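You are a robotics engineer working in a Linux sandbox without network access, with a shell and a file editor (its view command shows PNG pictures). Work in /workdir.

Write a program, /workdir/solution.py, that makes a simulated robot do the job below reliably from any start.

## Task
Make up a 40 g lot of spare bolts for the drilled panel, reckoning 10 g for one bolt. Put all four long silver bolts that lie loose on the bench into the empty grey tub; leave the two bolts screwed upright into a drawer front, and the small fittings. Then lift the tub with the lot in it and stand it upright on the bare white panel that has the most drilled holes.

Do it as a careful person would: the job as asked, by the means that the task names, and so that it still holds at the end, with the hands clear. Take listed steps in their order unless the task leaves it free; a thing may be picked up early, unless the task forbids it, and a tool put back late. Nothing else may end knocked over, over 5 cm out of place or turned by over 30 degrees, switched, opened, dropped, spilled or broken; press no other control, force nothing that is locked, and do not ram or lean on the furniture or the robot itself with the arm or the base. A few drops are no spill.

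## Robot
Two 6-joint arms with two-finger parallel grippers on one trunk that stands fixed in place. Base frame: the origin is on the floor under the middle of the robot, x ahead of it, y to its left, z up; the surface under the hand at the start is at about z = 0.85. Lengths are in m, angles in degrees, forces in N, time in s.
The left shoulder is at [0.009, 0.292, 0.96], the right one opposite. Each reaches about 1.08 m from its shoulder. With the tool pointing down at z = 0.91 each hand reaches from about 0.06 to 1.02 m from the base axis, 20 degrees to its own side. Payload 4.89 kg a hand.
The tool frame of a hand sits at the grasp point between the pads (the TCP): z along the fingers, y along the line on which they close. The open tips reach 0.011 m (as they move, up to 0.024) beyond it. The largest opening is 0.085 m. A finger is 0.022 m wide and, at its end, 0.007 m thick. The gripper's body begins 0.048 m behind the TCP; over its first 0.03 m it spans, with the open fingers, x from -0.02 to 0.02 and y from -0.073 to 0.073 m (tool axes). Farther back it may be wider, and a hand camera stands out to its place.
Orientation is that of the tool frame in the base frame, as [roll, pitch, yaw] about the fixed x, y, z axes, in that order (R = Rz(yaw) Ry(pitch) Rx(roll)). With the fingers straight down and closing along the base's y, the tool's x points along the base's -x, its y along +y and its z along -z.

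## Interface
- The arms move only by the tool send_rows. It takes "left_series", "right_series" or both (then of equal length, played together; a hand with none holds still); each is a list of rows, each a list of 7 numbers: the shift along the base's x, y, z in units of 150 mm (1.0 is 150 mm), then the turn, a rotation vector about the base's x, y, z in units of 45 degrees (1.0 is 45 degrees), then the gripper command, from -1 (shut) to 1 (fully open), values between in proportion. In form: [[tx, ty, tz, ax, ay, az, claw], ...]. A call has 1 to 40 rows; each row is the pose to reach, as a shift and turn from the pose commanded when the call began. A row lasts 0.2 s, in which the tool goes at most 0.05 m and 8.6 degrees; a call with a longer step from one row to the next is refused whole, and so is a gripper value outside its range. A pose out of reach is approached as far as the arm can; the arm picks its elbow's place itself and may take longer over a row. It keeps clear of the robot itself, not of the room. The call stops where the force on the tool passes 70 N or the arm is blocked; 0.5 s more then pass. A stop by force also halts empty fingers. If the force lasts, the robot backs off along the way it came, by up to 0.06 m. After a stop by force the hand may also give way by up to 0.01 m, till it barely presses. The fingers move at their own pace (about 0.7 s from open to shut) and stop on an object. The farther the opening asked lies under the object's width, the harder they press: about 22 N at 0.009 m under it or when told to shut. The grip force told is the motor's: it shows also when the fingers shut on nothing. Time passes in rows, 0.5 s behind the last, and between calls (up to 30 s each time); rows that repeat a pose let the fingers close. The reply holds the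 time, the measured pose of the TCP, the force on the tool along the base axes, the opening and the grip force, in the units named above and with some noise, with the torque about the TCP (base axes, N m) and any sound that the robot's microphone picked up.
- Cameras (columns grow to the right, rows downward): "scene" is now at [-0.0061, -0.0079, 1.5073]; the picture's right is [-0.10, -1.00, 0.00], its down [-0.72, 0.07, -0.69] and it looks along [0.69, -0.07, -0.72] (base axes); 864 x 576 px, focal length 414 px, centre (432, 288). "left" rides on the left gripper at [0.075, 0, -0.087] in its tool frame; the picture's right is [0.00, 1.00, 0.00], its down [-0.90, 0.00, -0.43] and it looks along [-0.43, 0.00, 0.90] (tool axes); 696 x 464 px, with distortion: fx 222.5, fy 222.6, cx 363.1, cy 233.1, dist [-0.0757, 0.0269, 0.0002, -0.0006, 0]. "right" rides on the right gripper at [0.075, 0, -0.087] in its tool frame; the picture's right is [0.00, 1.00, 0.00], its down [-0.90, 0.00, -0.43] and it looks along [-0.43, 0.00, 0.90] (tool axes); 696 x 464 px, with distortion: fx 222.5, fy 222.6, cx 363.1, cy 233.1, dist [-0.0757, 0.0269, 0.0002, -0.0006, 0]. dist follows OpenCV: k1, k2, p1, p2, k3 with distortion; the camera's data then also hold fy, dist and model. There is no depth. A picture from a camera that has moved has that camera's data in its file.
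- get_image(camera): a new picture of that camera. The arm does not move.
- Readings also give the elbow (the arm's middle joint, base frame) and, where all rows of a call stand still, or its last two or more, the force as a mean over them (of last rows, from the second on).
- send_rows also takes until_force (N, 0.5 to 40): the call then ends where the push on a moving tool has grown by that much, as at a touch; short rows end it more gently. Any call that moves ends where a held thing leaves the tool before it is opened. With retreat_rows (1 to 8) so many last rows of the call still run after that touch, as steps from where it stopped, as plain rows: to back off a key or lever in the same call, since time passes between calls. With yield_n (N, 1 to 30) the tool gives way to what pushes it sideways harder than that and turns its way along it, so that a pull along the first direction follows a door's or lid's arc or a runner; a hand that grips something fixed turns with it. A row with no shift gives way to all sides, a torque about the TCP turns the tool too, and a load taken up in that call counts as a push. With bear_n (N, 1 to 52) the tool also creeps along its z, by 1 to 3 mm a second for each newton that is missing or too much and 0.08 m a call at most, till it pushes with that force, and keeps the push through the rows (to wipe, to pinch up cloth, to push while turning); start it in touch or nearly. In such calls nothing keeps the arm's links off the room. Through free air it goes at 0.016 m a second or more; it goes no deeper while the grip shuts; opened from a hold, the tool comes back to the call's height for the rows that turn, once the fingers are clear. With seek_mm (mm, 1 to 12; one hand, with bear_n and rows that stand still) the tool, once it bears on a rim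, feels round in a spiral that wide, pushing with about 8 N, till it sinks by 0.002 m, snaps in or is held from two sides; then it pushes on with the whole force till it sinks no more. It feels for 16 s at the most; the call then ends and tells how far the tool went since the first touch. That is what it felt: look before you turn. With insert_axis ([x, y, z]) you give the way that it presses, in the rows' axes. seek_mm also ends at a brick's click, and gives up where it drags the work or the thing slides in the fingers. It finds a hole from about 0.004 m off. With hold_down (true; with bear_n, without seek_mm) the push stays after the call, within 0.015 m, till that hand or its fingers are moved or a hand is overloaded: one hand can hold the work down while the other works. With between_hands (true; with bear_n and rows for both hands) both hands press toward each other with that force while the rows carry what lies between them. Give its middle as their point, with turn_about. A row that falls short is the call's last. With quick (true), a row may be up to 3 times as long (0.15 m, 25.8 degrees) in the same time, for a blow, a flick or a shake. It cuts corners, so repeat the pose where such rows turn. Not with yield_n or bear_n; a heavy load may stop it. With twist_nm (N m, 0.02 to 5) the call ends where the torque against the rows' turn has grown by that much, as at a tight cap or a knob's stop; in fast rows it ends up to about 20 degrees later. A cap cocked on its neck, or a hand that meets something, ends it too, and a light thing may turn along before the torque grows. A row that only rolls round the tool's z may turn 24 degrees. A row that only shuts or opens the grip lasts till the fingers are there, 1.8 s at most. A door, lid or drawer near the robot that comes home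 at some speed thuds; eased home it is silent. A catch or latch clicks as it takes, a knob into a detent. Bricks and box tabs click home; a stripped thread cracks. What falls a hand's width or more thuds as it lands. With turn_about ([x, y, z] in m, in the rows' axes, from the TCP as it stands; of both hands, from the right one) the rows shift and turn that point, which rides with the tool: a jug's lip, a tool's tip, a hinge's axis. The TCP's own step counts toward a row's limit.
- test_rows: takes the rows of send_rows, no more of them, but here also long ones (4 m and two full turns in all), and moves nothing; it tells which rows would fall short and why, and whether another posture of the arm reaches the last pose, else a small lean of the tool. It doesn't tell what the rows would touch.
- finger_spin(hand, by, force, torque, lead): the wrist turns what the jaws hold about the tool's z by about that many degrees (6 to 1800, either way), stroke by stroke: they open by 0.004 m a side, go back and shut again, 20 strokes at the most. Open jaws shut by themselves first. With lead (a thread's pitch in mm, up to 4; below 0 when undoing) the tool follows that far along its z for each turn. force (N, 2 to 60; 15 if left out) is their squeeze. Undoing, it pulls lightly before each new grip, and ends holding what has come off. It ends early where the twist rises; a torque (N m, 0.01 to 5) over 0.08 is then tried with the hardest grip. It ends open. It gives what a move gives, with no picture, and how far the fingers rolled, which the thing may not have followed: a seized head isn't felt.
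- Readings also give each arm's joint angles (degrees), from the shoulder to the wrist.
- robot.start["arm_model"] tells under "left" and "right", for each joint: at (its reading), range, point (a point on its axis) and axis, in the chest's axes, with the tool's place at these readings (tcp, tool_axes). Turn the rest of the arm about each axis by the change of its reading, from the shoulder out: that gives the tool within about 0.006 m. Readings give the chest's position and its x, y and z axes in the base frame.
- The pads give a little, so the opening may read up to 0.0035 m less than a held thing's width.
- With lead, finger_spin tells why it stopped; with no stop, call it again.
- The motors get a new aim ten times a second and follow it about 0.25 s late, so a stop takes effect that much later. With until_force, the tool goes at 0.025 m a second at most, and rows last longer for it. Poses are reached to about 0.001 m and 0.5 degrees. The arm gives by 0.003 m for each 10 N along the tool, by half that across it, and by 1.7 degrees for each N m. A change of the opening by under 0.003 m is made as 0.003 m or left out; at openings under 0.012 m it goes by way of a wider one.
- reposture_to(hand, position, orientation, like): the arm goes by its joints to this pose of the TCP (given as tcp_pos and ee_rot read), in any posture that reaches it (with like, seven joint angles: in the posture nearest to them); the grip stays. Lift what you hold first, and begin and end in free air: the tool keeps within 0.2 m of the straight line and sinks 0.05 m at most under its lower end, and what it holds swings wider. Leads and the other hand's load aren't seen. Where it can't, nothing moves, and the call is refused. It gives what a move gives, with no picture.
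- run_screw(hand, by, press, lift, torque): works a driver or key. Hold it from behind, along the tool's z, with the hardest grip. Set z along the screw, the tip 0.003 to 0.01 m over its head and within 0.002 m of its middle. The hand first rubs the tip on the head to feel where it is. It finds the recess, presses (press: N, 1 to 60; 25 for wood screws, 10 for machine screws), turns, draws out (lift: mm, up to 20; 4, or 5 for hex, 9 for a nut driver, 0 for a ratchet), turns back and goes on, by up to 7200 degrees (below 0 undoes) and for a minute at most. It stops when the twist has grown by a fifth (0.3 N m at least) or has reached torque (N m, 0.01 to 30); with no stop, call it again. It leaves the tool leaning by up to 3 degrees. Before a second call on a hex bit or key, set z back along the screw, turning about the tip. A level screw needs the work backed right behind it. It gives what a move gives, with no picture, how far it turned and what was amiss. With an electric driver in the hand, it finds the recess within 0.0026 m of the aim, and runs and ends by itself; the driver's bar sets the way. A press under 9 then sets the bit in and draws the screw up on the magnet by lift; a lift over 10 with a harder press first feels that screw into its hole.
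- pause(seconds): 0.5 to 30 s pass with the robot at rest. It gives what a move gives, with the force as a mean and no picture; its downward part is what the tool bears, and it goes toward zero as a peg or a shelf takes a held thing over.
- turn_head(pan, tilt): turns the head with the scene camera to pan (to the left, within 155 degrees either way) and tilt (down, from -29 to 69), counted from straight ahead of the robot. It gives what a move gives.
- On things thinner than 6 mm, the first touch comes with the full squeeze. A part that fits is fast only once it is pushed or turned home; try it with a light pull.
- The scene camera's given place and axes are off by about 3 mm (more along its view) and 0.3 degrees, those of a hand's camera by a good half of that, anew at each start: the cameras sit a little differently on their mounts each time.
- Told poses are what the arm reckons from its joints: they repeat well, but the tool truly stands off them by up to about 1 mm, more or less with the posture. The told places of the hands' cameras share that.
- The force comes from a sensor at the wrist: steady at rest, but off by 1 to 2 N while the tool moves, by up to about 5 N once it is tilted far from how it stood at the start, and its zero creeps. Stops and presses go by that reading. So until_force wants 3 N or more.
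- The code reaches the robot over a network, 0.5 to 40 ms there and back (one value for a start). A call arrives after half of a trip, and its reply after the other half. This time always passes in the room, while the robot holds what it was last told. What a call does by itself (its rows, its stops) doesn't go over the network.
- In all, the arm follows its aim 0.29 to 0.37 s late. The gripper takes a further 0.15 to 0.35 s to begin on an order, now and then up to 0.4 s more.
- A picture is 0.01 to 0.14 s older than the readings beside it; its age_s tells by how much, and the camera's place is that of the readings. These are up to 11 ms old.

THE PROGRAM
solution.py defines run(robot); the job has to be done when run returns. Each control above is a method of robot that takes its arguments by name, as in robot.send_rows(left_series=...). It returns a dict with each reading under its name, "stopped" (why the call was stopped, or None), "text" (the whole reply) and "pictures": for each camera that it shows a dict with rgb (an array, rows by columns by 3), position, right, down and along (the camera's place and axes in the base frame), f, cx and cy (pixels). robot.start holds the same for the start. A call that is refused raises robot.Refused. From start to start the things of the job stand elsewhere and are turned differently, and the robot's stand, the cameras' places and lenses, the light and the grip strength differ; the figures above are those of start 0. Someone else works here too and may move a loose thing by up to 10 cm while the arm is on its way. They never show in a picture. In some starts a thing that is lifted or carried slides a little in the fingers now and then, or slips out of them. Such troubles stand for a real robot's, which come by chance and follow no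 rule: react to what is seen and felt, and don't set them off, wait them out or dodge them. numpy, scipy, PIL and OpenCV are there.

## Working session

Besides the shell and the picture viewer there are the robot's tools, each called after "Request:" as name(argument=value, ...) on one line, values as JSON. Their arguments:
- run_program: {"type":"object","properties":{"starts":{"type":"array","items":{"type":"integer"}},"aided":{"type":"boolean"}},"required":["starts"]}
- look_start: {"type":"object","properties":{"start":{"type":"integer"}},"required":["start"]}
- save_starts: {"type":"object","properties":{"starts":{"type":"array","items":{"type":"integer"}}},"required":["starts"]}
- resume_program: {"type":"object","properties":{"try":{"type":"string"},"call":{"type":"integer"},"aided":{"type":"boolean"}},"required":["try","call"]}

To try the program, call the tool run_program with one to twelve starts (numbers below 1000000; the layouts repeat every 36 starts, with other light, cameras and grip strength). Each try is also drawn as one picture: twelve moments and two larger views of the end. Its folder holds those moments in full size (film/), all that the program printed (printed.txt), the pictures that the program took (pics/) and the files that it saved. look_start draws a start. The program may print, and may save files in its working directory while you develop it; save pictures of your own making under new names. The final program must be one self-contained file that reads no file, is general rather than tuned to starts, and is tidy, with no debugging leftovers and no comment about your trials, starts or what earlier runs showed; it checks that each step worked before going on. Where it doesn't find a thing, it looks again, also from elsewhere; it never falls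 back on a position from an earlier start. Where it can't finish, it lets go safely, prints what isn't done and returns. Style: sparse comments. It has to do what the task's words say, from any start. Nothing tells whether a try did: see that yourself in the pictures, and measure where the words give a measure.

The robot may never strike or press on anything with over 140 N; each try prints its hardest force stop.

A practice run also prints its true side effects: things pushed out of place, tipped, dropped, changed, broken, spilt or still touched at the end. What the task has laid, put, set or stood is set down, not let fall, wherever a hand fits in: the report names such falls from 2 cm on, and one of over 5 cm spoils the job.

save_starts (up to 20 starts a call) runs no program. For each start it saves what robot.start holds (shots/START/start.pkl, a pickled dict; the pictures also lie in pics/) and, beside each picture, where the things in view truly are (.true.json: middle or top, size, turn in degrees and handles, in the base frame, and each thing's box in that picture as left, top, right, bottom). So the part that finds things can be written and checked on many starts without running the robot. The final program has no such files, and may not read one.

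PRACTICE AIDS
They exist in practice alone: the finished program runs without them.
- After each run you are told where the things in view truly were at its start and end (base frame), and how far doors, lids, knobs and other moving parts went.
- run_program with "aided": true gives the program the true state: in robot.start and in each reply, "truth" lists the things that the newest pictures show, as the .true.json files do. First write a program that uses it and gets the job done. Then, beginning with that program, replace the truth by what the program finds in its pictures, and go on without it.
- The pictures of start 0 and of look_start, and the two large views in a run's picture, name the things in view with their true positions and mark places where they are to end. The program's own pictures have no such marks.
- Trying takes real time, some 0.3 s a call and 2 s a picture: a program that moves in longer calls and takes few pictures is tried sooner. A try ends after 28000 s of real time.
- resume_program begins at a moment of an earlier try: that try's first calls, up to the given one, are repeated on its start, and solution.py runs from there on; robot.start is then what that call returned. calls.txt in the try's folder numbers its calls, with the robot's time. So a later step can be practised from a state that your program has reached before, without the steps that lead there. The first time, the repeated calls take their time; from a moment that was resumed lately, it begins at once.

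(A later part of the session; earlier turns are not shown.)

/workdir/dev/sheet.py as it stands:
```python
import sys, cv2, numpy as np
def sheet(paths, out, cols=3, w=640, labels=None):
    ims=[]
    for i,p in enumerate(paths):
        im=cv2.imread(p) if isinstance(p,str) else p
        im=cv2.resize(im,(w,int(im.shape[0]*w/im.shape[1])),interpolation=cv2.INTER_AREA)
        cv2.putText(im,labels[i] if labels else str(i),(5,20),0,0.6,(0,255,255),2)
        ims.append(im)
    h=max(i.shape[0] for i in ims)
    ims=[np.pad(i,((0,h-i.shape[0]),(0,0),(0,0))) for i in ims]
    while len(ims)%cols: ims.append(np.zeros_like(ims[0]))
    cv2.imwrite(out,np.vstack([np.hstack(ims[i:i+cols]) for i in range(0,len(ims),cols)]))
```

```bash
cd /workdir && sed -n 1,520p dev/main.py
```

```text
"""Put the four loose bolts into the grey tub, then stand the tub on the panel with the most holes.

Hand poses are (position, yaw, tilt). At yaw 0 and tilt 0 the fingers point down and the
hand camera is on the robot's side; a positive tilt leans the hand so that the camera is on top.
"""
from contextlib import suppress
from dataclasses import dataclass
from itertools import product

import cv2
import numpy as np
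from scipy import ndimage, optimize
from scipy.spatial.transform import Rotation

LOT = 4
BENCH = 0.85
BOLT_LENGTH, BOLT_LEVEL = 0.043, BENCH + 0.003
TUB_R, TUB_H, RIM_R = 0.038, 0.085, 0.037
PANEL_HALF, PANEL_TOP = np.array([0.14, 0.0625]), BENCH + 0.015

OPEN = 0.085
TIP = 0.024  # shut fingertips beyond the TCP
MOUNT = np.array([0.075, 0, -0.087])
MOUNT_AXES = np.array([[0, 1, 0], [-0.9026, 0, -0.4305], [-0.4305, 0, 0.9026]])

TRAVEL, LOOKOUT = 1.01, 1.06
STRETCH = 0.805  # shoulder to the end of the forearm, with the elbow still a little bent
STANDOFF = 0.07
BOLT_OPENING, RELEASE_OPENING, TUB_SQUEEZE = 0.02, 0.011, 0.06
RELEASE_DEPTH = 0.019  # TCP under the rim; any deeper and the finger links meet it
TUB_GRIP_HEIGHT, TUB_LIFT = 0.065, 0.042
ATTEMPTS = 24


class Mishap(Exception):
    """A step went wrong in a way that another attempt may mend."""


class Unfinished(Exception):
    """The job cannot be completed."""


# ---------------------------------------------------------------- geometry

def wrap(angle):
    return (angle + 180) % 360 - 180


def unit(angle):
    a = np.radians(angle)
    return np.stack([np.cos(a), np.sin(a)], -1)


def frame(angle):
    return unit(np.array([angle, angle + 90]))


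def heading(v):
    return np.degrees(np.arctan2(v[1], v[0]))


def at(xy, z):
    xy = np.asarray(xy, float)[..., :2]
    return np.concatenate([xy, np.full(xy.shape[:-1] + (1,), z)], -1)


def apart(a, b):
    return np.linalg.norm(np.asarray(a)[..., :2] - np.asarray(b)[..., :2], axis=-1)


def lattice(xs, ys):
    return np.stack(np.meshgrid(xs, ys, indexing="ij"), -1)


def tool(yaw, tilt=0):
    return Rotation.from_euler("ZY", [yaw, 180 + tilt], degrees=True).as_matrix()


def tip_reach(opening):
    return TIP - 0.013 * (opening / OPEN) ** 2.3


def gripper_parts(opening):
    """Convex pieces of the gripper, as corner points in the tool frame."""
    y, tip = opening / 2, tip_reach(opening)
    pad = [*product([-0.012, 0.012], [y - 0.001, y + 0.009], [tip + 0.001]),
           *product([-0.014, 0.014], [y - 0.001, y + 0.017], [tip - 0.04])]
    links = [*product([-0.014, 0.014], [y - 0.001, y + 0.032], [tip - 0.044, tip - 0.055]),
             *product([-0.02, 0.02], [0.006, 0.075], [-0.07, -0.085])]
    body = [*product([-0.03, 0.03], [-0.045, 0.045], [-0.062, -0.08])]
    return [np.array(body)] + [np.array(part) * [1, side, 1] for part in (pad, links) for side in (1, -1)]


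def hand_envelope(opening):
    """Points that fill the hand's outline, in the tool frame."""
    back, y = np.arange(0, 0.171, 0.005), opening / 2
    wide = np.interp(back, [0, 0.035, 0.05, 0.085, 0.11, 0.12], [y + 0.008, y + 0.014, y + 0.034, 0.07, 0.07, 0.045])
    deep = np.interp(back, [0.04, 0.05, 0.085, 0.09], [0.011, 0.02, 0.02, 0.038])
    share = lattice(np.linspace(-1, 1, 5), np.linspace(-1, 1, 9)).reshape(-1, 2)
    body = [at(share * [d, w], TIP - b) for b, d, w in zip(back, deep, wide)]
    box = [at(share * [0.01, 0.017] - [0.047, 0], z) for z in np.arange(-0.125, -0.079, 0.005)]  # opposite the camera
    return np.vstack(body + box)


# ---------------------------------------------------------------- pictures

def tones(rgb):
    """Log brightness, and warmth (red over blue), which is high on wood and low on metal and paint."""
    logs = np.log(np.asarray(rgb, np.float32) + 8)
    return logs.mean(-1), logs[..., 0] - logs[..., 2]


class View:
    """One picture with its camera. Given the finger opening, the hand's own gripper is masked out."""

    def __init__(self, picture, opening=None):
        self.rgb = np.asarray(picture["rgb"], np.float32)
        self.position = np.array(picture["position"], float)
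        self.axes = np.array([picture[key] for key in ("right", "down", "along")], float)
        self.focal = np.array([picture["f"], picture.get("fy", picture["f"])])
        self.centre = np.array([picture["cx"], picture["cy"]]) - 0.5
        self.dist = np.array(picture.get("dist", np.zeros(5)), float)
        self.clear = np.ones(self.rgb.shape[:2], np.uint8)
        if opening is not None:
            for part in gripper_parts(opening):
                self.hide(self.on_hand(np.linspace(part[:, None], part[None], 5)), 3)
        self.wood = self.wood_tones()

    def lens(self, local):
        depth = np.maximum(local[..., 2], 1e-3)
        x, y = local[..., 0] / depth, local[..., 1] / depth
        k1, k2, p1, p2, k3 = self.dist
        r2 = x * x + y * y
        gain = 1 + r2 * (k1 + r2 * (k2 + r2 * k3))
        u = x * gain + 2 * p1 * x * y + p2 * (r2 + 2 * x * x)
        v = y * gain + p1 * (r2 + 2 * y * y) + 2 * p2 * x * y
        pixels = np.stack([u, v], -1) * self.focal + self.centre
        pixels[(local[..., 2] < 1e-3) | (r2 > 9)] = -1e4
        return pixels.astype(np.float32)

    def project(self, points):
        return self.lens((points - self.position) @ self.axes.T)

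    def on_hand(self, points):
        return self.lens((points - MOUNT) @ MOUNT_AXES.T)

    def hide(self, pixels, margin):
        pixels = pixels[pixels[..., 0] > -1e4]
        if len(pixels) > 2:
            hull = cv2.convexHull(np.round(pixels).astype(np.int32))
            cv2.fillConvexPoly(self.clear, hull, 0)
            cv2.polylines(self.clear, [hull], True, 0, 2 * margin)

    def hide_tub(self, xy, foot):
        ring = xy + (TUB_R + 0.003) * unit(np.arange(0, 360, 10))
        self.hide(self.project(np.array([at(ring, z) for z in foot + np.linspace(0, TUB_H, 4)])), 2)

    def sample(self, points):
        """Colours at a 2-d array of world points, and whether each is in view."""
        pixels = self.project(points)
        colours = cv2.remap(self.rgb, pixels, None, cv2.INTER_LINEAR, borderMode=cv2.BORDER_REPLICATE)
        return colours, cv2.remap(self.clear, pixels, None, cv2.INTER_NEAREST) > 0

    def shows(self, xy, z, radius):
        return self.sample(at(xy + radius * unit(np.arange(0, 360, 20))[None], z))[1].all()

    def ground(self, z):
        """Middle and half width of the part of the level z that the picture shows well."""
        height = self.position[2] - z
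        ahead = self.axes[2, :2] / max(-self.axes[2, 2], 0.5)
        return self.position[:2] + 0.8 * height * ahead, float(np.clip(1.4 * height, 0.2, 0.8))

    def grain(self, xy, z):
        """Width of one pixel at this place."""
        return np.linalg.norm(at(xy, z) - self.position) / self.focal[0]

    def wood_tones(self):
        centre, half = self.ground(BENCH)
        plan = Plan(self, centre, half, BENCH, half / 60)
        light, warmth = plan.light[plan.seen], plan.warmth[plan.seen]
        key = warmth + 0.3 * light
        low, high = np.percentile(key, [85, 97])
        lit = (key >= low) & (key <= high)
        return np.median(light[lit]), np.median(warmth[lit])

    def whiteness(self, light, warmth):
        """About 0 on wood, lit or shaded, and about 1 on white paint."""
        return (0.5 * (light - self.wood[0]) + self.wood[1] - warmth) / 0.45

    def side_offset(self, opening):
        """How far a hand camera sits right of its told place, from the mirror symmetry of the fingers."""
        patch = lattice(opening / 2 + np.arange(-0.012, 0.02, 0.0005),
                        tip_reach(opening) + np.arange(-0.03, 0.003, 0.001))

        def edges(side, shift):
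            points = np.insert(patch * [side, 1] - [shift, 0], 0, 0.011, axis=-1)
            light = tones(cv2.remap(self.rgb, self.on_hand(points), None, cv2.INTER_LINEAR))[0]
            return np.tanh(ndimage.gaussian_filter(light, 1, order=(1, 0)) / 0.1)

        return max(np.arange(-0.006, 0.006, 0.0002), key=lambda shift: (edges(1, shift) * edges(-1, shift)).sum())


class Plan:
    """A view redrawn from straight above, true to scale at the height z."""

    def __init__(self, view, centre, half, z, step):
        ticks = np.arange(-round(half / step), round(half / step) + 1) * step
        self.xy, self.step = lattice(ticks, ticks) + centre[:2], step
        self.rgb, self.seen = view.sample(at(self.xy, z))
        self.seen &= apart(self.xy, view.position) < 2.1 * (view.position[2] - z)
        self.light, self.warmth = tones(self.rgb)

    def cells(self, length):
        return 2 * int(length / self.step / 2) + 1

    def read(self, layer, xy):
        index = np.moveaxis((xy - self.xy[0, 0]) / self.step, -1, 0)
        return ndimage.map_coordinates(layer, index, output=float, order=1)

    def peaks(self, score, least, spacing):
        tops = (score >= ndimage.maximum_filter(score, self.cells(spacing))) & (score > least)
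        return sorted(map(tuple, np.argwhere(tops)), key=lambda cell: -score[cell])


# ---------------------------------------------------------------- finding the tub

def fit_rim(view, guess, z):
    """Middle and radius of the bright rim near a guess, or None if there is no clean circle."""
    rays, pitch = unit(np.arange(0, 360, 5)), 0.0004
    circle, grain = np.array([*guess, RIM_R]), view.grain(guess, z)
    inset = round(max(0.003, 1.8 * grain) / pitch)
    for span in (0.007, 0.004):
        radii = circle[2] + np.arange(-span - inset * pitch, span + inset * pitch, pitch)
        rings = circle[:2] + rays[:, None] * radii[:, None]
        colours, seen = view.sample(at(rings, z))
        light = ndimage.gaussian_filter(tones(colours)[0], (0.5, 1))
        middle = light[:, inset:-inset]
        rise = middle - light[:, :-2 * inset]
        index = (rise + 0.5 * np.minimum(middle - light[:, 2 * inset:], rise)).argmax(1)
        rows = np.arange(len(rays))
        seen = seen[:, inset:-inset].all(1)
        points = rings[rows, index + inset][seen & (rise[rows, index] > 0.06)]
        if len(points) < 26:
            return None
        fit = optimize.least_squares(lambda c: apart(points, c) - c[2], circle, loss="cauchy", f_scale=0.0006)
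        circle = fit.x
    on_circle = np.abs(fit.fun) < max(0.0012, 0.5 * grain)
    return circle if seen.mean() > 0.58 and on_circle.sum() > 0.78 * seen.sum() else None


def find_tub(view, feet, near=None):
    """Place of the upright tub and the one of these levels (the likelier first) that it stands on, or None."""
    found = []
    for rank, foot in enumerate(feet):
        z = foot + TUB_H
        centre, half = view.ground(z)
        plan = Plan(view, centre, half, z, float(np.clip(half / 200, 0.001, 0.002)))
        inset = max(0.004, 2 * view.grain(centre, z))
        light = cv2.GaussianBlur(plan.light, (0, 0), 0.001 / plan.step)
        score, count = np.zeros_like(light), np.zeros_like(light)
        for ray in unit(np.arange(0, 360, 10)):
            outer, inner = (tuple(-np.round(ray * r / plan.step).astype(int)) for r in (RIM_R, RIM_R - inset))
            seen = np.roll(plan.seen, outer, (0, 1)) & np.roll(plan.seen, inner, (0, 1))
            score += seen * np.tanh((np.roll(light, outer, (0, 1)) - np.roll(light, inner, (0, 1))) / 0.12)
            count += seen
        score /= np.maximum(count, 20)
        if near is not None:
            score *= apart(plan.xy, near) < 0.16
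        for cell in plan.peaks(score, 0.6, 0.03)[:5]:
            circle = fit_rim(view, plan.xy[cell], z)
            if circle is None or abs(circle[2] - RIM_R) > 0.003:
                continue
            wall = circle[:2] + 0.029 * unit(np.arange(0, 360, 10))
            wall = wall[plan.read(plan.seen, wall) > 0.5]
            if len(wall) > 10 and np.median(plan.read(plan.warmth, wall)) < view.wood[1] - 0.06:
                found.append((abs(circle[2] - RIM_R) - 0.005 * score[cell] + 0.002 * rank, circle[:2], foot))
    return min(found, key=lambda tub: tub[0])[1:] if found else None


def rim_surrounds(view, xy, z):
    """Whether the bright rim, with the dark inside within it, shows round fingers that are in the tub."""
    colours, seen = view.sample(at(xy + unit(np.arange(0, 360, 5))[:, None] * [[0.031], [RIM_R + 0.003]], z))
    light = tones(colours)[0][seen.all(1)]
    return len(light) > 3 and np.percentile(light[:, 1] - light[:, 0], 25) > 0.25


def tub_floor(view, xy, foot):
    """Fine detail on the floor of the tub."""
    plan = Plan(view, xy, 0.034, foot + 0.008, 0.001)
    detail = cv2.GaussianBlur(plan.light, (0, 0), 1) - ndimage.median_filter(plan.light, 19)
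    return detail * (apart(plan.xy, xy) < 0.031)


def floor_change(before, after):
    """Area in square millimetres of the detail that has no match nearby in the earlier picture."""
    darkest, brightest = ndimage.minimum_filter(before, 5), ndimage.maximum_filter(before, 5)
    return (np.maximum(after - brightest, darkest - after) > 0.06).sum()


# ---------------------------------------------------------------- finding the bolts

@dataclass(eq=False)
class Bolt:
    xy: np.ndarray
    angle: float
    grain: float
    doubt: float


def oddness(plan, light_step, warmth_step=0.15):
    """How much each cell stands out, as bare metal does, from the ground round it."""
    chequer = 255 * (np.indices(plan.seen.shape).sum(0) % 2)  # leaves a median as it is
    filled = np.where(plan.seen[..., None], plan.rgb, chequer[..., None]).astype(np.uint8)
    ground = tones(cv2.medianBlur(filled, plan.cells(0.024)))
    odd = np.hypot((plan.light - ground[0]) / light_step, np.maximum(ground[1] - plan.warmth, 0) / warmth_step)
    return np.tanh(odd) * plan.seen


def bar_score(plan, odd, angle):
    """Response to a bolt-sized bar along this angle that has nothing beside or beyond it."""
    size = int(1.42 * len(odd))
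    turn = cv2.getRotationMatrix2D(((len(odd) - 1) / 2,) * 2, -angle, 1)
    turn[:, 2] += (size - len(odd)) / 2
    upright = cv2.warpAffine(odd, turn, (size, size))
    piece = cv2.blur(upright, (plan.cells(0.006), plan.cells(0.012)))
    flank = cv2.blur(upright, (plan.cells(0.006), plan.cells(0.04)))

    def pair(layer, distance, axis):
        return [np.roll(layer, round(side * distance / plan.step), axis) for side in (1, -1)]

    body = np.array([piece] + pair(piece, 0.012, 0))
    score = (body.min(0) + body.mean(0)) / 2 - np.max(pair(piece, 0.034, 0) + pair(flank, 0.012, 1), 0)
    return cv2.warpAffine(score, turn, odd.shape, flags=cv2.INTER_LINEAR | cv2.WARP_INVERSE_MAP)


def measure_bolt(view, xy, angle):
    """Refined place and direction of a bar, or None if it isn't wholly in view or not of a bolt's length."""
    plan = Plan(view, xy, 0.055, BOLT_LEVEL, 0.00075)
    odd = oddness(plan, light_step=0.5, warmth_step=0.2)
    along, across = np.arange(-0.036, 0.0361, 0.001), np.arange(-0.012, 0.0121, 0.001)
    core = np.abs(across) < 0.0035

    def strip(shift, turn):
        return plan.read(odd, xy + shift * unit(angle + 90) + lattice(along, across) @ frame(angle + turn))

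    def contrast(change):
        values = strip(*change)[np.abs(along) < 0.019]
        return values[:, core].mean() - 0.5 * values[:, np.abs(across) > 0.0065].mean()

    shift, turn = max(product(np.arange(-0.003, 0.0031, 0.0005), range(-15, 16, 2)), key=contrast)
    profile, half = strip(shift, turn)[:, core].mean(1), len(along) // 2
    for share in (0.5, 0.75):
        total = np.cumsum(profile - share * np.median(profile[np.abs(along) < 0.015]))
        first, last = along[total[:half].argmin()], along[half + total[half:].argmax()]
        if last - first < BOLT_LENGTH + 0.005:
            break
    middle = xy + shift * unit(angle + 90) + unit(angle + turn) * (first + last + 0.001) / 2
    ends = middle + np.outer([-0.5, 0, 0.5], BOLT_LENGTH * unit(angle + turn))
    fits = abs(last - first - BOLT_LENGTH) < 0.008 + 3 * view.grain(xy, BOLT_LEVEL)
    return (middle, angle + turn) if fits and plan.read(plan.seen, ends).min() > 0.5 else None


def doubts(view, xy, angle):
    """How far a bar is from bare metal that lies alone on even wood: on its ground, and on itself. 1 is the limit."""
    local = lattice(np.arange(-0.04, 0.0401, 0.001), np.arange(-0.02, 0.0201, 0.001))
    colours, seen = view.sample(at(xy + local @ frame(angle), BOLT_LEVEL))
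    light, warmth = tones(colours)
    gap = np.hypot(np.maximum(np.abs(local[..., 0]) - 0.019, 0), local[..., 1])
    ring = (gap > 0.01) & (gap < 0.018)
    if seen[ring].mean() < 0.4:
        return np.inf, np.inf
    lights, warmths, whites = (np.percentile(layer[ring & seen], [10, 50, 90])
                               for layer in (light, warmth, view.whiteness(light, warmth)))
    ground = max(np.ptp(warmths) / 0.2, np.ptp(lights) / 0.75, (whites[2] - whites[1]) / 0.35,
                 (1 - warmths[1] / view.wood[1]) / 0.32, (view.wood[0] - lights[1]) / 0.65,
                 (1 - seen[ring].mean()) / 0.25)
    thirds = [(gap < 0.0045) & (np.abs(local[..., 0] - middle) < 0.005) for middle in (-0.011, 0, 0.011)]
    metal = min(np.percentile(warmths[1] - warmth[third], 80) for third in thirds)
    across, profile = local[0, :, 1], np.median(warmth[np.abs(local[:, 0, 0]) < 0.015], 0)
    flank = min(profile[np.abs(across - side) < 0.0015].mean() for side in (0.008, -0.008))
    slender = flank - profile[np.abs(across) < 0.0035].min()
    return ground, max(0.14 - metal, 0.12 - slender) / 0.07


def find_bolts(view, allowed, near=None):
    """Bolt-like things on the allowed part of the bench, in the whole picture or close to a place."""
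    centre, half = view.ground(BOLT_LEVEL) if near is None else (near, 0.17)
    plan = Plan(view, centre, half, BOLT_LEVEL, float(np.clip(half / 250, 0.001, 0.002)))
    odd = oddness(plan, light_step=0.25 if near is None else 0.6)  # close by, the hand casts hard shadows
    angles = np.arange(0, 180, 12)
    scores = np.array([bar_score(plan, odd, angle) for angle in angles])
    best, bolts = scores.max(0), []
    for cell in plan.peaks(best, 0.28, 0.04):
        rough = plan.xy[cell], angles[scores[:, cell[0], cell[1]].argmax()]
        fine = allowed(rough[0]) and doubts(view, *rough)[0] < 2.5 and measure_bolt(view, *rough)
        if fine:
            ground, metal = doubts(view, *fine)
            unlike = max(metal, (0.5 - best[cell]) / 0.14)
            if unlike < 1.8:
                bolts.append(Bolt(*fine, view.grain(fine[0], BOLT_LEVEL), max(ground, unlike)))
    return bolts


# ---------------------------------------------------------------- finding the panel

@dataclass(eq=False)
class Panel:
    xy: np.ndarray
    angle: float
    holes: np.ndarray

    def bears(self, xy, margin):
        return (np.abs((xy - self.xy) @ frame(self.angle).T) <= PANEL_HALF - margin).all(-1)

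    def spots(self):
        """Places for the tub, from the middle outward."""
        offsets = sorted(product([0, 0.03, -0.03, 0.055, -0.055, 0.08, -0.08], [0, 0.01, -0.01]),
                         key=lambda offset: abs(offset[0]) + 6 * abs(offset[1]))
        return self.xy + np.array(offsets) @ frame(self.angle)


def find_holes(view, centre, half):
    """Dark round spots with clean white paint all round them."""
    plan = Plan(view, centre, half, PANEL_TOP, 0.002)
    white = view.whiteness(plan.light, plan.warmth)
    disc = cv2.getStructuringElement(cv2.MORPH_ELLIPSE, (plan.cells(0.028),) * 2)
    depth = cv2.morphologyEx(cv2.GaussianBlur(plan.light, (0, 0), 0.6), cv2.MORPH_BLACKHAT, disc) * plan.seen
    holes, reach = [], 12
    for row, column in plan.peaks(depth, 0.35, 0.03):
        if min(row, column) < reach or max(row, column) >= len(depth) - reach:
            continue
        window = np.s_[row - reach:row + reach + 1, column - reach:column + reach + 1]
        labels = ndimage.label(depth[window] > 0.5 * depth[row, column])[0]
        spot = plan.xy[window][labels == labels[reach, reach]]
        radius = apart(spot, spot.mean(0)).max() + plan.step / 2
        ring = spot.mean(0) + (radius + 0.005) * unit(np.arange(0, 360, 15))
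        if (radius < 0.011 and len(spot) * plan.step ** 2 > 0.45 * np.pi * radius ** 2
                and plan.read(plan.seen, ring).mean() > 0.9
                and np.percentile(plan.read(white, ring), 10) > 0.35
                and np.percentile(plan.read(depth, ring), 90) < 0.2 * depth[row, column]):
            holes.append(spot.mean(0))
    return np.reshape(holes, (-1, 2))


def find_panel(view, near=None):
    """The white panel with the most holes, in the whole picture or close to where one was."""
    centre, half = view.ground(PANEL_TOP) if near is None else (near.xy, 0.3)
    holes = find_holes(view, centre, half)
    if len(holes) == 0:
        return None
    plan = Plan(view, centre, half, PANEL_TOP, 0.004)
    white = np.clip((view.whiteness(plan.light, plan.warmth) - 0.45) / 0.2, -1, 1).astype(np.float32) * plan.seen
    shade = (view.wood[1] - plan.warmth > 0.19) & (view.wood[0] - plan.light < 0.6)  # may be paint in deep shadow
    white[shade] = np.maximum(white[shade], 0)
    marks = np.zeros_like(white)
    marks[tuple(np.round((holes - plan.xy[0, 0]) / plan.step).astype(int).T)] = 1
    ticks = np.arange(-45, 46) * plan.step
    best, panel = 0.25, None
    for angle in range(0, 180, 3):
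        depth = (PANEL_HALF - np.abs(lattice(ticks, ticks) @ frame(angle).T)).min(-1).astype(np.float32)
        border = np.clip(depth / 0.002, -1, 1) * (np.abs(depth) < 0.016)
        inside = (depth > 0.008).astype(np.float32)
        outline, bare, count = (cv2.filter2D(layer, -1, kernel, borderType=cv2.BORDER_CONSTANT) for layer, kernel in (
            (white, border / np.abs(border).sum()), (np.minimum(white, 0), inside / inside.sum()), (marks, inside)))
        score = (outline + 4 * bare + 0.1 * count) * (count > 0.5) * (bare > -0.08) * (outline > 0.15)
        if near is not None:
            score *= apart(plan.xy, near.xy) < 0.14
        cell = np.unravel_index(score.argmax(), score.shape)
        if score[cell] > best:
            best, panel = score[cell], Panel(plan.xy[cell], angle, holes)
            panel.holes = holes[panel.bears(holes, 0.008)]
    return panel


def panel_stays(view, panel):
    """Whether a view shows the panel still at its place, by its holes or else by its outline."""
    if sum(apart(panel.holes, hole).min() < 0.006 for hole in find_holes(view, panel.xy, 0.2)) >= 2:
        return True
    found = find_panel(view, panel)
    return found is not None and apart(found.xy, panel.xy) < 0.015


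# ---------------------------------------------------------------- the open part of the bench

class Bench:
    """The stretch of bare wood that is clear enough to work over, from a head picture."""

    def __init__(self, view, tub, panel):
        plan = Plan(view, np.array([0.3, 0]), 0.9, BENCH, 0.005)
        light, warmth = tones(cv2.medianBlur(plan.rgb.astype(np.uint8), 5))
        wood = plan.seen & (np.abs(light - view.wood[0]) < 0.4) & (np.abs(warmth - view.wood[1]) < 0.14)
        low = ndimage.binary_closing(wood, iterations=2)
        if tub is not None:
            low |= ~plan.seen & (apart(plan.xy, tub) < 0.17)
        if panel is not None:
            low |= panel.bears(plan.xy, -0.025)
        labels = ndimage.label(ndimage.distance_transform_edt(low, plan.step) > 0.045)[0]
        sizes = np.bincount(labels[(labels > 0) & (apart(plan.xy, [0, 0]) < 1)], minlength=labels.max() + 1)
        core = (sizes > 0.25 * sizes.max())[labels]
        roomy = core & (ndimage.distance_transform_edt(wood, plan.step) > TUB_R + 0.022)
        self.core, self.roomy = (plan.xy[::4, ::4][mask[::4, ::4]] for mask in (core, roomy))

    def extend(self, other):
        self.core = np.vstack([self.core, other.core])

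    def includes(self, xy):
        return (apart(self.core, xy) < 0.13).any()

    def tour(self, start):
        """Evenly spread places to look from, the nearest first."""
        stops = []
        for xy in sorted(self.core, key=lambda xy: apart(xy, start)):
            if apart(xy, start) < 0.6 and all(apart(xy, stop) > 0.14 for stop in stops):
                stops.append(xy)
        return stops


# ---------------------------------------------------------------- the arms

class Hand:
```

```bash
cd /workdir && sed -n 520,1051p dev/main.py
```

```text
class Hand:
    def __init__(self, robot, readings, name):
        self.robot, self.readings, self.name = robot, readings, name
        self.base = np.add(readings["arm_model"][name]["point"][0], readings["chest position"])
        self.side = np.sign(self.base[1])
        self.opening = OPEN
        self.taken = None  # where the load was gripped, and the height it is carried at
        self.camera_offsets = []

    @property
    def position(self):
        return np.array(self.readings[f"{self.name}_tcp_pos"], float)

    @property
    def rotation(self):
        return Rotation.from_euler("xyz", self.readings[f"{self.name}_ee_rot"], degrees=True)

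    @property
    def angles(self):
        axes = self.rotation.as_matrix()
        yaw = heading(axes[:, 1]) - 90
        return yaw, heading([-axes[2, 2], -axes[:2, 2] @ unit(yaw)])

    @property
    def width(self):
        return self.readings[f"{self.name}_grip_width"]

    @property
    def gripping(self):
        return self.width > self.opening + 0.0025

    def azimuth(self, position, yaw=0, tilt=0):
        """Direction of the upright plane in which the arm works for this pose."""
        wrist = position[:2] - 0.242 * tool(yaw, tilt)[:2, 2] - self.base[:2]
        return heading(wrist) + self.side * np.degrees(np.arcsin(0.127 / max(np.linalg.norm(wrist), 0.127)))

    def twist(self, position, yaw, tilt):
        return wrap(yaw - self.azimuth(position, yaw, tilt))

    def forearm_end(self, position, yaw, tilt):
        """Where the forearm ends in the arm's plane: outward and upward from the shoulder."""
        outward, along = unit(self.azimuth(position, yaw, tilt)), tool(yaw, tilt)[:, 2]
        wrist, link = position - 0.242 * along - self.base, np.array([-along[2], along[:2] @ outward])
        return np.array([wrist[:2] @ outward, wrist[2]]) - 0.1 * link / np.linalg.norm(link)

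    def reaches(self, position, yaw=None, tilt=0):
        yaw = self.azimuth(position) if yaw is None else yaw
        out, up = self.forearm_end(position, yaw, tilt)
        return (out > 0.03 and up > 0.05 and 0.2 < np.hypot(out, up) < STRETCH
                and abs(self.twist(position, yaw, tilt)) < 160)

    def send(self, rows, **options):
        """Play rows of shift and turn with the present opening, and return why they were stopped, if they were."""
        series = [[*map(float, row), 2 * self.opening / OPEN - 1] for row in rows]
        try:
            self.readings.update(self.robot.send_rows(**{f"{self.name}_series": series}, **options))
        except self.robot.Refused as refusal:
            raise Mishap(f"a move was refused ({refusal})") from refusal
        return self.readings["stopped"]

    def move(self, position, yaw=None, tilt=None, opening=None, speed=0.2, touch=None):
        """Go in a straight line. With a touch force, stop at a contact and tell whether there was one."""
        start, (yaw_now, tilt_now) = self.position, self.angles
        yaw, tilt = yaw_now if yaw is None else yaw, tilt_now if tilt is None else tilt
        self.opening = self.opening if opening is None else opening
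        first, last = (np.array([*p, self.azimuth(p, y, t) + self.twist(p, y, t), t])
                       for p, y, t in ((start, yaw_now, tilt_now), (position, yaw, tilt)))
        steps = 1 + int(max(np.linalg.norm(position - start) / (0.2 * speed), np.hypot(*(last - first)[3:]) / 8))
        path = np.linspace(first, last, steps + 1)[1:]
        for index in range(0, steps, 20):
            rows = [[*(pose[:3] - self.position) / 0.15,
                     *(Rotation.from_matrix(tool(*pose[3:])) * self.rotation.inv()).as_rotvec(degrees=True) / 45]
                    for pose in path[index:index + 20]]
            stopped = self.send(rows, **({"until_force": touch} if touch else {}))
            if self.taken and not self.gripping:
                raise Mishap("the load slipped out")
            if stopped and touch:
                return True
            if stopped:
                raise Mishap(stopped)
        if np.linalg.norm(self.position - position) > 0.006:
            raise Mishap("the hand fell short")
        return False

    def rise(self, height, tilt=None):
        """Go up to this height, drawing in toward the shoulder as far as the arm's length demands."""
        goal, (yaw, tilt_now) = at(self.position, max(self.position[2], height)), self.angles
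        tilt = tilt_now if tilt is None else tilt
        while np.linalg.norm(self.forearm_end(goal, yaw, tilt)) > STRETCH + 0.008:
            goal[:2] -= 0.002 * unit(self.azimuth(goal, yaw, tilt))
        self.move(goal, yaw, tilt, speed=0.1)

    def set_fingers(self, opening):
        self.opening = opening
        self.send(np.zeros((2, 6)))

    def take(self, opening, narrowest, widest, height):
        """Grip, check by the width that the right thing is held, and lift it to this height."""
        self.set_fingers(opening)
        if not narrowest < self.width < widest:
            raise Mishap("the grip missed")
        self.taken = self.position, self.angles, height
        self.move(at(self.position, height), speed=0.08)

    def let_go(self, opening):
        self.taken = None
        self.set_fingers(opening)

    def withdraw(self):
        """Put back what is held, open, and rise clear of everything."""
        if self.taken and self.gripping:
            position, angles, height = self.taken
            with suppress(Mishap):
                self.move(at(self.position, height), speed=0.1)
                self.move(at(position, height), *angles, speed=0.1)
                self.move(position - [0, 0, 0.003], touch=4)
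        self.let_go(OPEN if self.opening > BOLT_OPENING else max(self.opening, RELEASE_OPENING))
        self.rise(TRAVEL)

    def park(self, aside=False):
        goal = at(self.base[:2] + 0.35 * unit(25 * self.side * aside), 1.2)
        if np.linalg.norm(self.position - goal) > 0.02:
            if self.position[2] < LOOKOUT:
                self.rise(LOOKOUT, tilt=0)
            self.move(goal, 0, 0, OPEN)

    def look(self):
        view = View(self.robot.get_image(camera=self.name)["pictures"][self.name], self.width)
        if not self.taken:
            self.camera_offsets.append(view.side_offset(self.width))
        view.position += np.median(self.camera_offsets or [0]) * view.axes[0]
        return view


@dataclass
class Grasp:
    """A leaning pinch near one end of a bolt, so that the other end hangs low into the tub."""
    hand: Hand
    bolt: Bolt
    turn: float
    tilt: float

    @property
    def yaw(self):
        return self.bolt.angle + self.turn

    def point(self, back=0):
        corner = self.bolt.xy + 0.011 * unit(self.bolt.angle + (180 if self.turn > 90 else 0))
        return at(corner, BENCH) + tool(self.yaw, self.tilt) @ [0.011, 0, -TIP - back]

    def reachable(self):
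        low = [self.point(), self.point(STANDOFF)]
        high = [at(point, TRAVEL) for point in low]
        return (all(self.hand.reaches(point, self.yaw, self.tilt) for point in low + high)
                and self.hand.reaches(high[1], self.yaw))

    def clearance(self, tub, foot):
        hand = hand_envelope(BOLT_OPENING) @ tool(self.yaw, self.tilt).T
        points = np.vstack([hand + self.point(back) for back in (0, STANDOFF / 2, STANDOFF)])
        return np.hypot(np.maximum(apart(points, tub) - TUB_R, 0), np.maximum(points[:, 2] - foot - TUB_H, 0)).min()


# ---------------------------------------------------------------- the job

class Job:
    def __init__(self, robot):
        self.robot, readings = robot, dict(robot.start)
        self.hands = [Hand(robot, readings, name) for name in ("left", "right")]
        self.gaze = readings["head pan, tilt"]
        self.tub, self.foot, self.floor = None, BENCH, None
        self.bench = self.panel = None
        self.bolts, self.failures = [], []
        self.sure = self.likely = 0  # bolts known to be in the tub by two signs, and by one
        self.counted = False  # whether the tub has been looked into since the last bolt was let go
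        self.uncovered = False  # whether the tub has been moved off a bolt that it might hide

    # -- looking

    def head_view(self):
        return View(self.robot.get_image(camera="scene")["pictures"]["scene"])

    def use(self, hand):
        for other in self.hands:
            if other is not hand:
                other.park(aside=True)
        return hand

    def nearest_hand(self, xy):
        return min(self.hands, key=lambda hand: apart(hand.base, xy))

    def within_reach(self, xy):
        return self.bench.includes(xy) and apart(self.nearest_hand(xy).base, xy) < 0.87

    def look_over(self, xy, twist=0):
        hand = self.use(self.nearest_hand(xy))
        outward, distance = unit(heading(xy - hand.base[:2])), np.clip(apart(xy, hand.base) - 0.03, 0.3, 0.8)
        position = at(hand.base[:2] + distance * outward, LOOKOUT)
        hand.move(position, hand.azimuth(position) + twist, 0, OPEN)
        return hand.look()

    def spot_tub(self, view, anywhere=False):
        """Update the tub's place if this view shows it, and mask it out of the view."""
        close = view.position[2] < BENCH + 0.31
        raised = self.panel is not None and self.tub is not None and self.panel.bears(self.tub, 0)
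        feet = (PANEL_TOP, BENCH) if raised else (BENCH, PANEL_TOP)
        found = find_tub(view, feet if close else (self.foot,), None if anywhere else self.tub)
        if found and (self.tub is None or apart(found[0], self.tub) > 0.015
                      or view.grain(found[0], found[1] + TUB_H) < 0.001):
            self.tub, self.foot = found
        if self.tub is not None:
            view.hide_tub(self.tub, self.foot)
        return found is not None

    def spot_panel(self, view, anywhere=False):
        found = find_panel(view, None if anywhere else self.panel)
        if found is None or len(found.holes) < (4 if anywhere else 2):
            return False
        self.panel = found
        return True

    def spot_bolts(self, view, near=None):
        """Update the list of loose bolts, and return those that this view shows."""
        shown = []
        for seen in find_bolts(view, self.within_reach, near):
            known = next((bolt for bolt in self.bolts if apart(bolt.xy, seen.xy) < 0.02), seen)
            turned = wrap(2 * (seen.angle - known.angle)) / 2
            expected = known is not seen and abs(turned) < 25
            if not expected and seen.doubt > 1.15 - 0.15 * len(self.failures_at(seen.xy)):
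                continue
            if known is seen:
                self.bolts.append(seen)
            elif seen.grain < 1.5 * known.grain:
                known.xy, known.angle, known.grain = seen.xy, known.angle + turned, seen.grain
            known.doubt = min(known.doubt, seen.doubt)
            shown.append(known)
        return shown

    def search(self, found, start=None):
        """Look at the bench from the head, then from the hands, till found() holds."""
        for hand in self.hands:
            hand.park()
        for turn in (0, 35, -35):
            if turn:
                self.robot.turn_head(pan=self.gaze[0] + turn, tilt=45)
            view = self.head_view()
            if turn:
                self.robot.turn_head(pan=self.gaze[0], tilt=self.gaze[1])
            tub_shown = self.spot_tub(view, anywhere=True)
            self.spot_panel(view, anywhere=True)
            if not turn:
                self.bench = Bench(view, self.tub, self.panel)
            elif tub_shown:
                self.bench.extend(Bench(view, self.tub, self.panel))
            self.spot_bolts(view)
            if found():
                return True
        start = 0.65 * unit(self.gaze[0]) if start is None else start
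        for xy in self.bench.tour(start):
            view = self.look_over(xy)
            self.spot_tub(view)
            if self.panel is None:
                self.spot_panel(view, anywhere=True)
            self.spot_bolts(view)
            if found():
                return True
        return False

    def centre_over_tub(self, hand, height, twist, tilt=0, ahead=0):
        """Bring the hand over the tub by its own camera, and return the last view."""
        for _ in range(6):
            aim = self.tub
            yaw = hand.azimuth(aim) + twist
            position = at(aim + ahead * unit(yaw), height)
            if not hand.reaches(position, yaw, tilt):
                raise Mishap("the tub is out of reach")
            hand.move(position, yaw, tilt, speed=0.15)
            view = hand.look()
            if self.spot_tub(view):
                if apart(aim, self.tub) < 0.002:
                    return view
            elif not (self.spot_tub(self.head_view(), anywhere=True) and apart(aim, self.tub) > 0.002):
                hand.move(position, yaw - np.copysign(90, twist), 0)
                if not self.spot_tub(hand.look()):
                    break
        self.tub = None
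        raise Mishap("the tub is lost from sight")

    def tub_has_gained(self):
        """Look into the tub, always from the same side, and tell whether its floor has changed."""
        hand = self.use(self.nearest_hand(self.tub))
        hand.opening = OPEN
        view = self.centre_over_tub(hand, TRAVEL + self.foot - BENCH, 80 * hand.side, ahead=0.06)
        before, self.floor = self.floor, tub_floor(view, self.tub, self.foot)
        return before is not None and floor_change(before, self.floor) > 45

    # -- the bolts

    def failures_at(self, xy):
        return [grasp for place, grasp in self.failures if apart(place, xy) < 0.02]

    def set_aside(self, bolt, grasp):
        self.failures.append((bolt.xy, grasp))
        self.bolts.remove(bolt)

    def next_bolt(self):
        """The plainly seen bolt nearest to the tub; a doubtful one only while the lot is known to be short."""
        def plain():
            return [bolt for bolt in self.bolts if bolt.doubt < 0.7]

        if not plain():
            self.search(plain, self.tub)
        choice = plain() or (self.bolts if self.sure + self.likely < LOT else [])
        return min(choice, key=lambda bolt: apart(bolt.xy, self.tub), default=None)

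    def plan_grasp(self, bolt, tub):
        """The best way to take this bolt to a tub at that place, or None."""
        best, choice = np.inf, None
        for hand, end, skew, tilt in product(self.hands, (0, 180), (0, 10, -10, 20, -20), (35, 45, 25)):
            grasp = Grasp(hand, bolt, end + skew, tilt)
            if not (hand.reaches(at(tub, TRAVEL)) and grasp.reachable()):
                continue
            clearance = grasp.clearance(tub, self.foot)
            stretch = max(np.linalg.norm(hand.forearm_end(point, grasp.yaw, lean))
                          for point, lean in ((grasp.point(STANDOFF), tilt), (at(tub, TRAVEL), 0)))
            repeats = sum(max(0, 1 - abs(wrap(old.yaw - grasp.yaw)) / 30 - abs(old.tilt - tilt) / 15)
                          for old in self.failures_at(bolt.xy) if old)
            cost = (abs(tilt - 35) / 10 + abs(skew) / 8 + 100 * max(0, 0.025 - clearance) + 3 * repeats
                    + abs(hand.twist(grasp.point(), grasp.yaw, tilt)) / 200 + 5 * max(0, stretch - 0.65))
            if clearance > 0.006 and cost < best:
                best, choice = cost, grasp
        return choice

    def inspect(self, bolt):
        """Take a close look at a bolt and at how the tub stands to it; tell whether the bolt is there."""
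        grasp = self.plan_grasp(bolt, self.tub)
        if grasp:
            self.use(grasp.hand).move(at(grasp.point(STANDOFF), TRAVEL), grasp.yaw, 0, 0.05)
        twist = (0, 70, -70)[len(self.failures_at(bolt.xy)) % 3]  # a new look casts another shadow
        view = grasp.hand.look() if grasp else self.look_over(bolt.xy, twist)
        if not self.spot_tub(view) and apart(self.tub, bolt.xy) < 0.26:
            self.spot_tub(self.head_view())
        if bolt in self.spot_bolts(view, bolt.xy):
            return True
        self.set_aside(bolt, grasp)
        return False

    def take_bolt(self, grasp):
        hand, bolt = self.use(grasp.hand), grasp.bolt
        self.failures.append((bolt.xy, grasp))
        above = at(grasp.point(STANDOFF), TRAVEL)
        if apart(hand.position, above) > 0.02:
            hand.move(above, grasp.yaw, 0)
        hand.move(above - [0, 0, 0.02], grasp.yaw, grasp.tilt, BOLT_OPENING)
        if hand.move(grasp.point(STANDOFF), touch=5):
            raise Mishap("something is in the way")
        view = hand.look()
        self.spot_tub(view)
        if bolt not in self.spot_bolts(view, bolt.xy) or grasp.clearance(self.tub, self.foot) < 0.003:
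            raise Mishap("the bolt or the tub has moved")
        if hand.move(grasp.point() + [0, 0, 0.012], grasp.yaw, touch=5):
            raise Mishap("something is in the way")
        hand.move(grasp.point() - [0, 0, 0.005], touch=4)
        if hand.position[2] > grasp.point()[2] + 0.003:
            raise Mishap("the fingers did not get down to the bench")
        hand.move(hand.position + [0, 0, 0.001])
        hand.take(0, 0.004, 0.0085, TRAVEL)
        self.failures.pop()

    def release_in_tub(self, hand):
        twist = np.clip(hand.twist(self.tub, hand.angles[0], 0), -130, 130)
        for _ in range(3):
            self.centre_over_tub(hand, TRAVEL + self.foot - BENCH, twist)
            above, rim = hand.position, self.foot + TUB_H
            hand.move(at(self.tub, rim - RELEASE_DEPTH), touch=4)
            if hand.position[2] < rim + 0.005 and rim_surrounds(hand.look(), self.tub, rim):
                hand.let_go(RELEASE_OPENING)
                self.likely, self.counted = self.likely + 1, False
            hand.move(above, speed=0.1)
            if not hand.taken:
                return
        raise Mishap("the bolt does not go into the tub")

    def add_bolt(self, bolt):
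        if not self.inspect(bolt):
            return
        grasp = self.plan_grasp(bolt, self.tub)
        if grasp:
            self.take_bolt(grasp)
            self.bolts.remove(bolt)
            self.release_in_tub(grasp.hand)
        elif not self.shift_tub(lambda spot: self.plan_grasp(bolt, spot)):
            self.set_aside(bolt, None)

    # -- the tub

    def carry_height(self):
        return BENCH + TUB_GRIP_HEIGHT + TUB_LIFT

    def plan_carry(self, origin, goals):
        """The hand, its tilt and the best of these goals that the tub can be carried to, or None."""
        for goal, tilt, hand in product(goals, (0, -25), sorted(self.hands, key=lambda h: apart(h.base, goals[0]))):
            if hand.reaches(at(origin, TRAVEL), tilt=tilt) and hand.reaches(at(goal, self.carry_height()), tilt=tilt):
                return hand, tilt, goal
        return None

    def take_tub(self, hand, tilt):
        self.use(hand).opening = OPEN
        self.centre_over_tub(hand, self.foot + 0.14, 0, tilt)
        if hand.move(at(self.tub, self.foot + TUB_GRIP_HEIGHT), touch=5):
            raise Mishap("a finger met the rim")
        hand.take(TUB_SQUEEZE, 2 * TUB_R - 0.006, 2 * TUB_R + 0.004, self.carry_height())

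    def carry_tub(self, hand, xy):
        hand.move(at(xy, self.carry_height()), hand.azimuth(xy), speed=0.1)

    def set_tub_down(self, hand, level):
        if not hand.move(at(hand.position, level + TUB_GRIP_HEIGHT - 0.006), touch=4):
            raise Mishap("there is nothing under the tub")
        self.tub, self.foot = hand.position[:2], level
        hand.let_go(OPEN)
        hand.rise(level + 0.13)

    def shift_tub(self, suits):
        """Stand the tub on the nearest free spot of the bench that suits, and tell whether there was one."""
        self.search(lambda: True)
        for spot in sorted(self.bench.roomy, key=lambda xy: apart(xy, self.tub)):
            if apart(spot, self.tub) < 0.06 or any(apart(spot, bolt.xy) < 0.11 for bolt in self.bolts):
                continue
            carry = self.plan_carry(self.tub, [spot])
            if carry and suits(spot):
                hand, tilt, _ = carry
                self.take_tub(hand, tilt)
                self.carry_tub(hand, spot)
                self.set_tub_down(hand, BENCH)
                self.tub_has_gained()
                return True
        return False

    def tub_on_panel(self, view):
        upright = self.spot_tub(view)
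        self.spot_panel(view)
        return upright and self.foot == PANEL_TOP and self.panel.bears(self.tub, TUB_R - 0.005)

    def place_tub(self):
        """Carry the tub to the panel, and tell whether it is seen to stand there."""
        if self.tub_on_panel(self.look_over(self.panel.xy)):
            return True
        spots = self.panel.spots()
        carry = self.plan_carry(self.tub, spots)
        if carry is None:
            if self.shift_tub(lambda spot: self.plan_carry(spot, spots)):
                return False
            raise Unfinished("no arm can bring the tub to the panel")
        hand, tilt, aim = carry
        self.take_tub(hand, tilt)
        self.carry_tub(hand, aim)
        for camera in (hand.look, self.head_view):
            view = camera()
            view.hide_tub(aim, BENCH + TUB_LIFT)
            if panel_stays(view, self.panel):
                break
        else:
            raise Mishap("the panel is not where it was")
        self.set_tub_down(hand, PANEL_TOP)
        hand.move(at(self.tub - 0.03 * unit(hand.angles[0]), 1.03))
        return self.tub_on_panel(hand.look())

    # -- the order of work

    def step(self):
        """Do the next thing that is needed, and tell whether the job is done."""
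        if self.tub is None and not self.search(lambda: self.tub is not None):
            raise Unfinished("the upright tub is not to be found")
        if not self.counted:
            if self.tub_has_gained():
                self.likely, self.sure = self.likely - 1, self.sure + 1
            self.counted = True
        if self.sure < LOT:
            if bolt := self.next_bolt():
                self.add_bolt(bolt)
                return False
            if not self.uncovered and self.shift_tub(lambda spot: apart(spot, self.tub) > 0.15):
                self.uncovered = True
                return False
        if self.sure + self.likely < LOT:
            raise Unfinished("no more loose bolts are to be found")
        if not self.search(lambda: self.panel, self.tub):
            raise Unfinished("the drilled panel is not to be found")
        return self.place_tub()

    def recover(self):
        """Free the hands, look afresh, and see whether a bolt that slipped has landed in the tub."""
        bolt_slipped = any(hand.taken and hand.opening == 0 and not hand.gripping for hand in self.hands)
        for hand in self.hands:
            hand.withdraw()
        self.tub, self.bolts = None, []
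        if self.search(lambda: self.tub is not None) and bolt_slipped:
            self.uncovered = False
            self.likely += self.tub_has_gained()

    def do(self):
        trouble = None
        for _ in range(ATTEMPTS):
            try:
                if trouble:
                    self.recover()
                    trouble = None
                if self.step():
                    return
            except Mishap as mishap:
                print(f"Trying again: {mishap}.")
                trouble = mishap
        raise Unfinished("too many attempts failed")

    def clear_hands(self):
        for hand in self.hands:
            with suppress(Mishap):
                if hand.taken or hand.position[2] < TRAVEL - 0.005:
                    hand.withdraw()
                hand.park()


def run(robot):
    job = Job(robot)
    try:
        job.do()
        print("Done: the tub with the four bolts stands on the drilled panel.")
    except (Unfinished, robot.Refused) as reason:
        print(f"Not done: {reason}. {job.sure} of {LOT} bolts are known to be in the tub, "
              "and the tub is not seen to stand on the drilled panel.")
    finally:
        job.clear_hands()
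```

```bash
cd /workdir && cat dev/at.py; cat dev/mk.sh; ls runs/024_start79/pics | head -80
```

```text
import sys; sys.path.insert(0,'dev')
from data import *
from main import *
from sheet import sheet
def numbered(run):
    I=run_items(run); ns=[int(l.split()[0][1:]) for l in open(run+'/log.txt') if ' picture ' in l and l[0]=='#']
    return dict(zip(ns,I))
def why(v,xy):
    plan = Plan(v, np.array(xy), 0.17, BOLT_LEVEL, 0.001)
    odd, angles = oddness(plan,0.6), np.arange(0, 180, 12)
    scores = np.array([bar_score(plan, odd, angle) for angle in angles]); best=scores.max(0)
    for cell in plan.peaks(best, 0.1, 0.04):
        rough = plan.xy[cell], angles[scores[:, cell[0], cell[1]].argmax()]
        if apart(rough[0],xy)>0.025: continue
        fine=measure_bolt(v,*rough)
        print('score',best[cell],rough,doubts(v,*rough),fine,fine and doubts(v,*fine))
    return plan,odd
if __name__=='__main__':
    N=numbered(sys.argv[1]); ims=[]
    for a in sys.argv[2:]:
        n,*xy=a.split(','); i=N[int(n)]; im=cv2.imread(i['path']); print(n,i['path'])
        ims.append(im)
        if xy:
            xy=np.array(xy,float); v=View(pic(i['path']),opening(i))
            for t in things(i,'glue tub'): v.hide_tub(np.array(t['centre'][:2]),BENCH)
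            p=v.project(at(xy[None],BOLT_LEVEL))[0]; cv2.circle(im,(int(p[0]),int(p[1])),30,(0,255,0),1)
            plan,odd=why(v,xy); s=np.s_[110:231,110:231]
            ims.append(cv2.resize(np.hstack([plan.rgb[s][:,:,::-1].astype(np.uint8),np.repeat((odd[s]*255).astype(np.uint8)[...,None],3,2)]),(696,348)))
    sheet(ims,'dev/s1.png',2,696)
#!/bin/bash
cd /workdir; cat dev/main.py dev/trace.py "$@" > solution.py; python -c "import solution"
000_left.json
000_left.png
000_right.json
000_right.png
000_scene.json
000_scene.png
003_scene.json
003_scene.png
007_left.json
007_left.png
009_left.json
009_left.png
013_left.json
013_left.png
014_scene.json
014_scene.png
018_left.json
018_left.png
027_left.json
027_left.png
029_left.json
029_left.png
030_scene.json
030_scene.png
032_left.json
032_left.png
035_left.json
035_left.png
036_scene.json
036_scene.png
038_left.json
038_left.png
054_scene.json
054_scene.png
060_left.json
060_left.png
061_scene.json
061_scene.png
065_left.json
065_left.png
074_left.json
074_left.png
075_scene.json
075_scene.png
077_left.json
077_left.png
080_left.json
080_left.png
081_scene.json
081_scene.png
083_left.json
083_left.png
099_scene.json
099_scene.png
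104_left.json
104_left.png
105_scene.json
105_scene.png
108_left.json
108_left.png
116_left.json
116_left.png
119_left.json
119_left.png
120_scene.json
120_scene.png
122_left.json
122_left.png
124_left.json
124_left.png
126_left.json
126_left.png
127_scene.json
127_scene.png
129_left.json
129_left.png
143_scene.json
143_scene.png
148_left.json
148_left.png
```

```bash
cd /workdir && python dev/at.py runs/024_start79 22 24 27 29 32 30; grep -n "spot_tub: False" -B1 runs/024_start79/log.txt | grep picture
```

```text
22 runs/024_start79/pics/027_left.png
24 runs/024_start79/pics/029_left.png
27 runs/024_start79/pics/032_left.png
29 runs/024_start79/pics/035_left.png
32 runs/024_start79/pics/038_left.png
30 runs/024_start79/pics/036_scene.png
18-#11 picture left inspect
20-#12 picture scene inspect
39-#24 picture left centre_over_tub
47-#29 picture left centre_over_tub
52-#32 picture left centre_over_tub
75-#48 picture left inspect
77-#49 picture scene inspect
93-#59 picture left centre_over_tub
101-#64 picture left centre_over_tub
106-#67 picture left centre_over_tub
129-#83 picture left inspect
131-#84 picture scene inspect
150-#96 picture left centre_over_tub
161-#103 picture left centre_over_tub
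189-#122 picture left inspect
191-#123 picture scene inspect
210-#135 picture left centre_over_tub
215-#138 picture left centre_over_tub
238-#154 picture left inspect
240-#155 picture scene inspect
256-#165 picture left centre_over_tub
279-#179 picture left inspect
314-#200 picture left inspect
320-#203 picture left take_bolt
349-#222 picture right inspect
355-#225 picture right take_bolt
390-#247 picture right look_over
```

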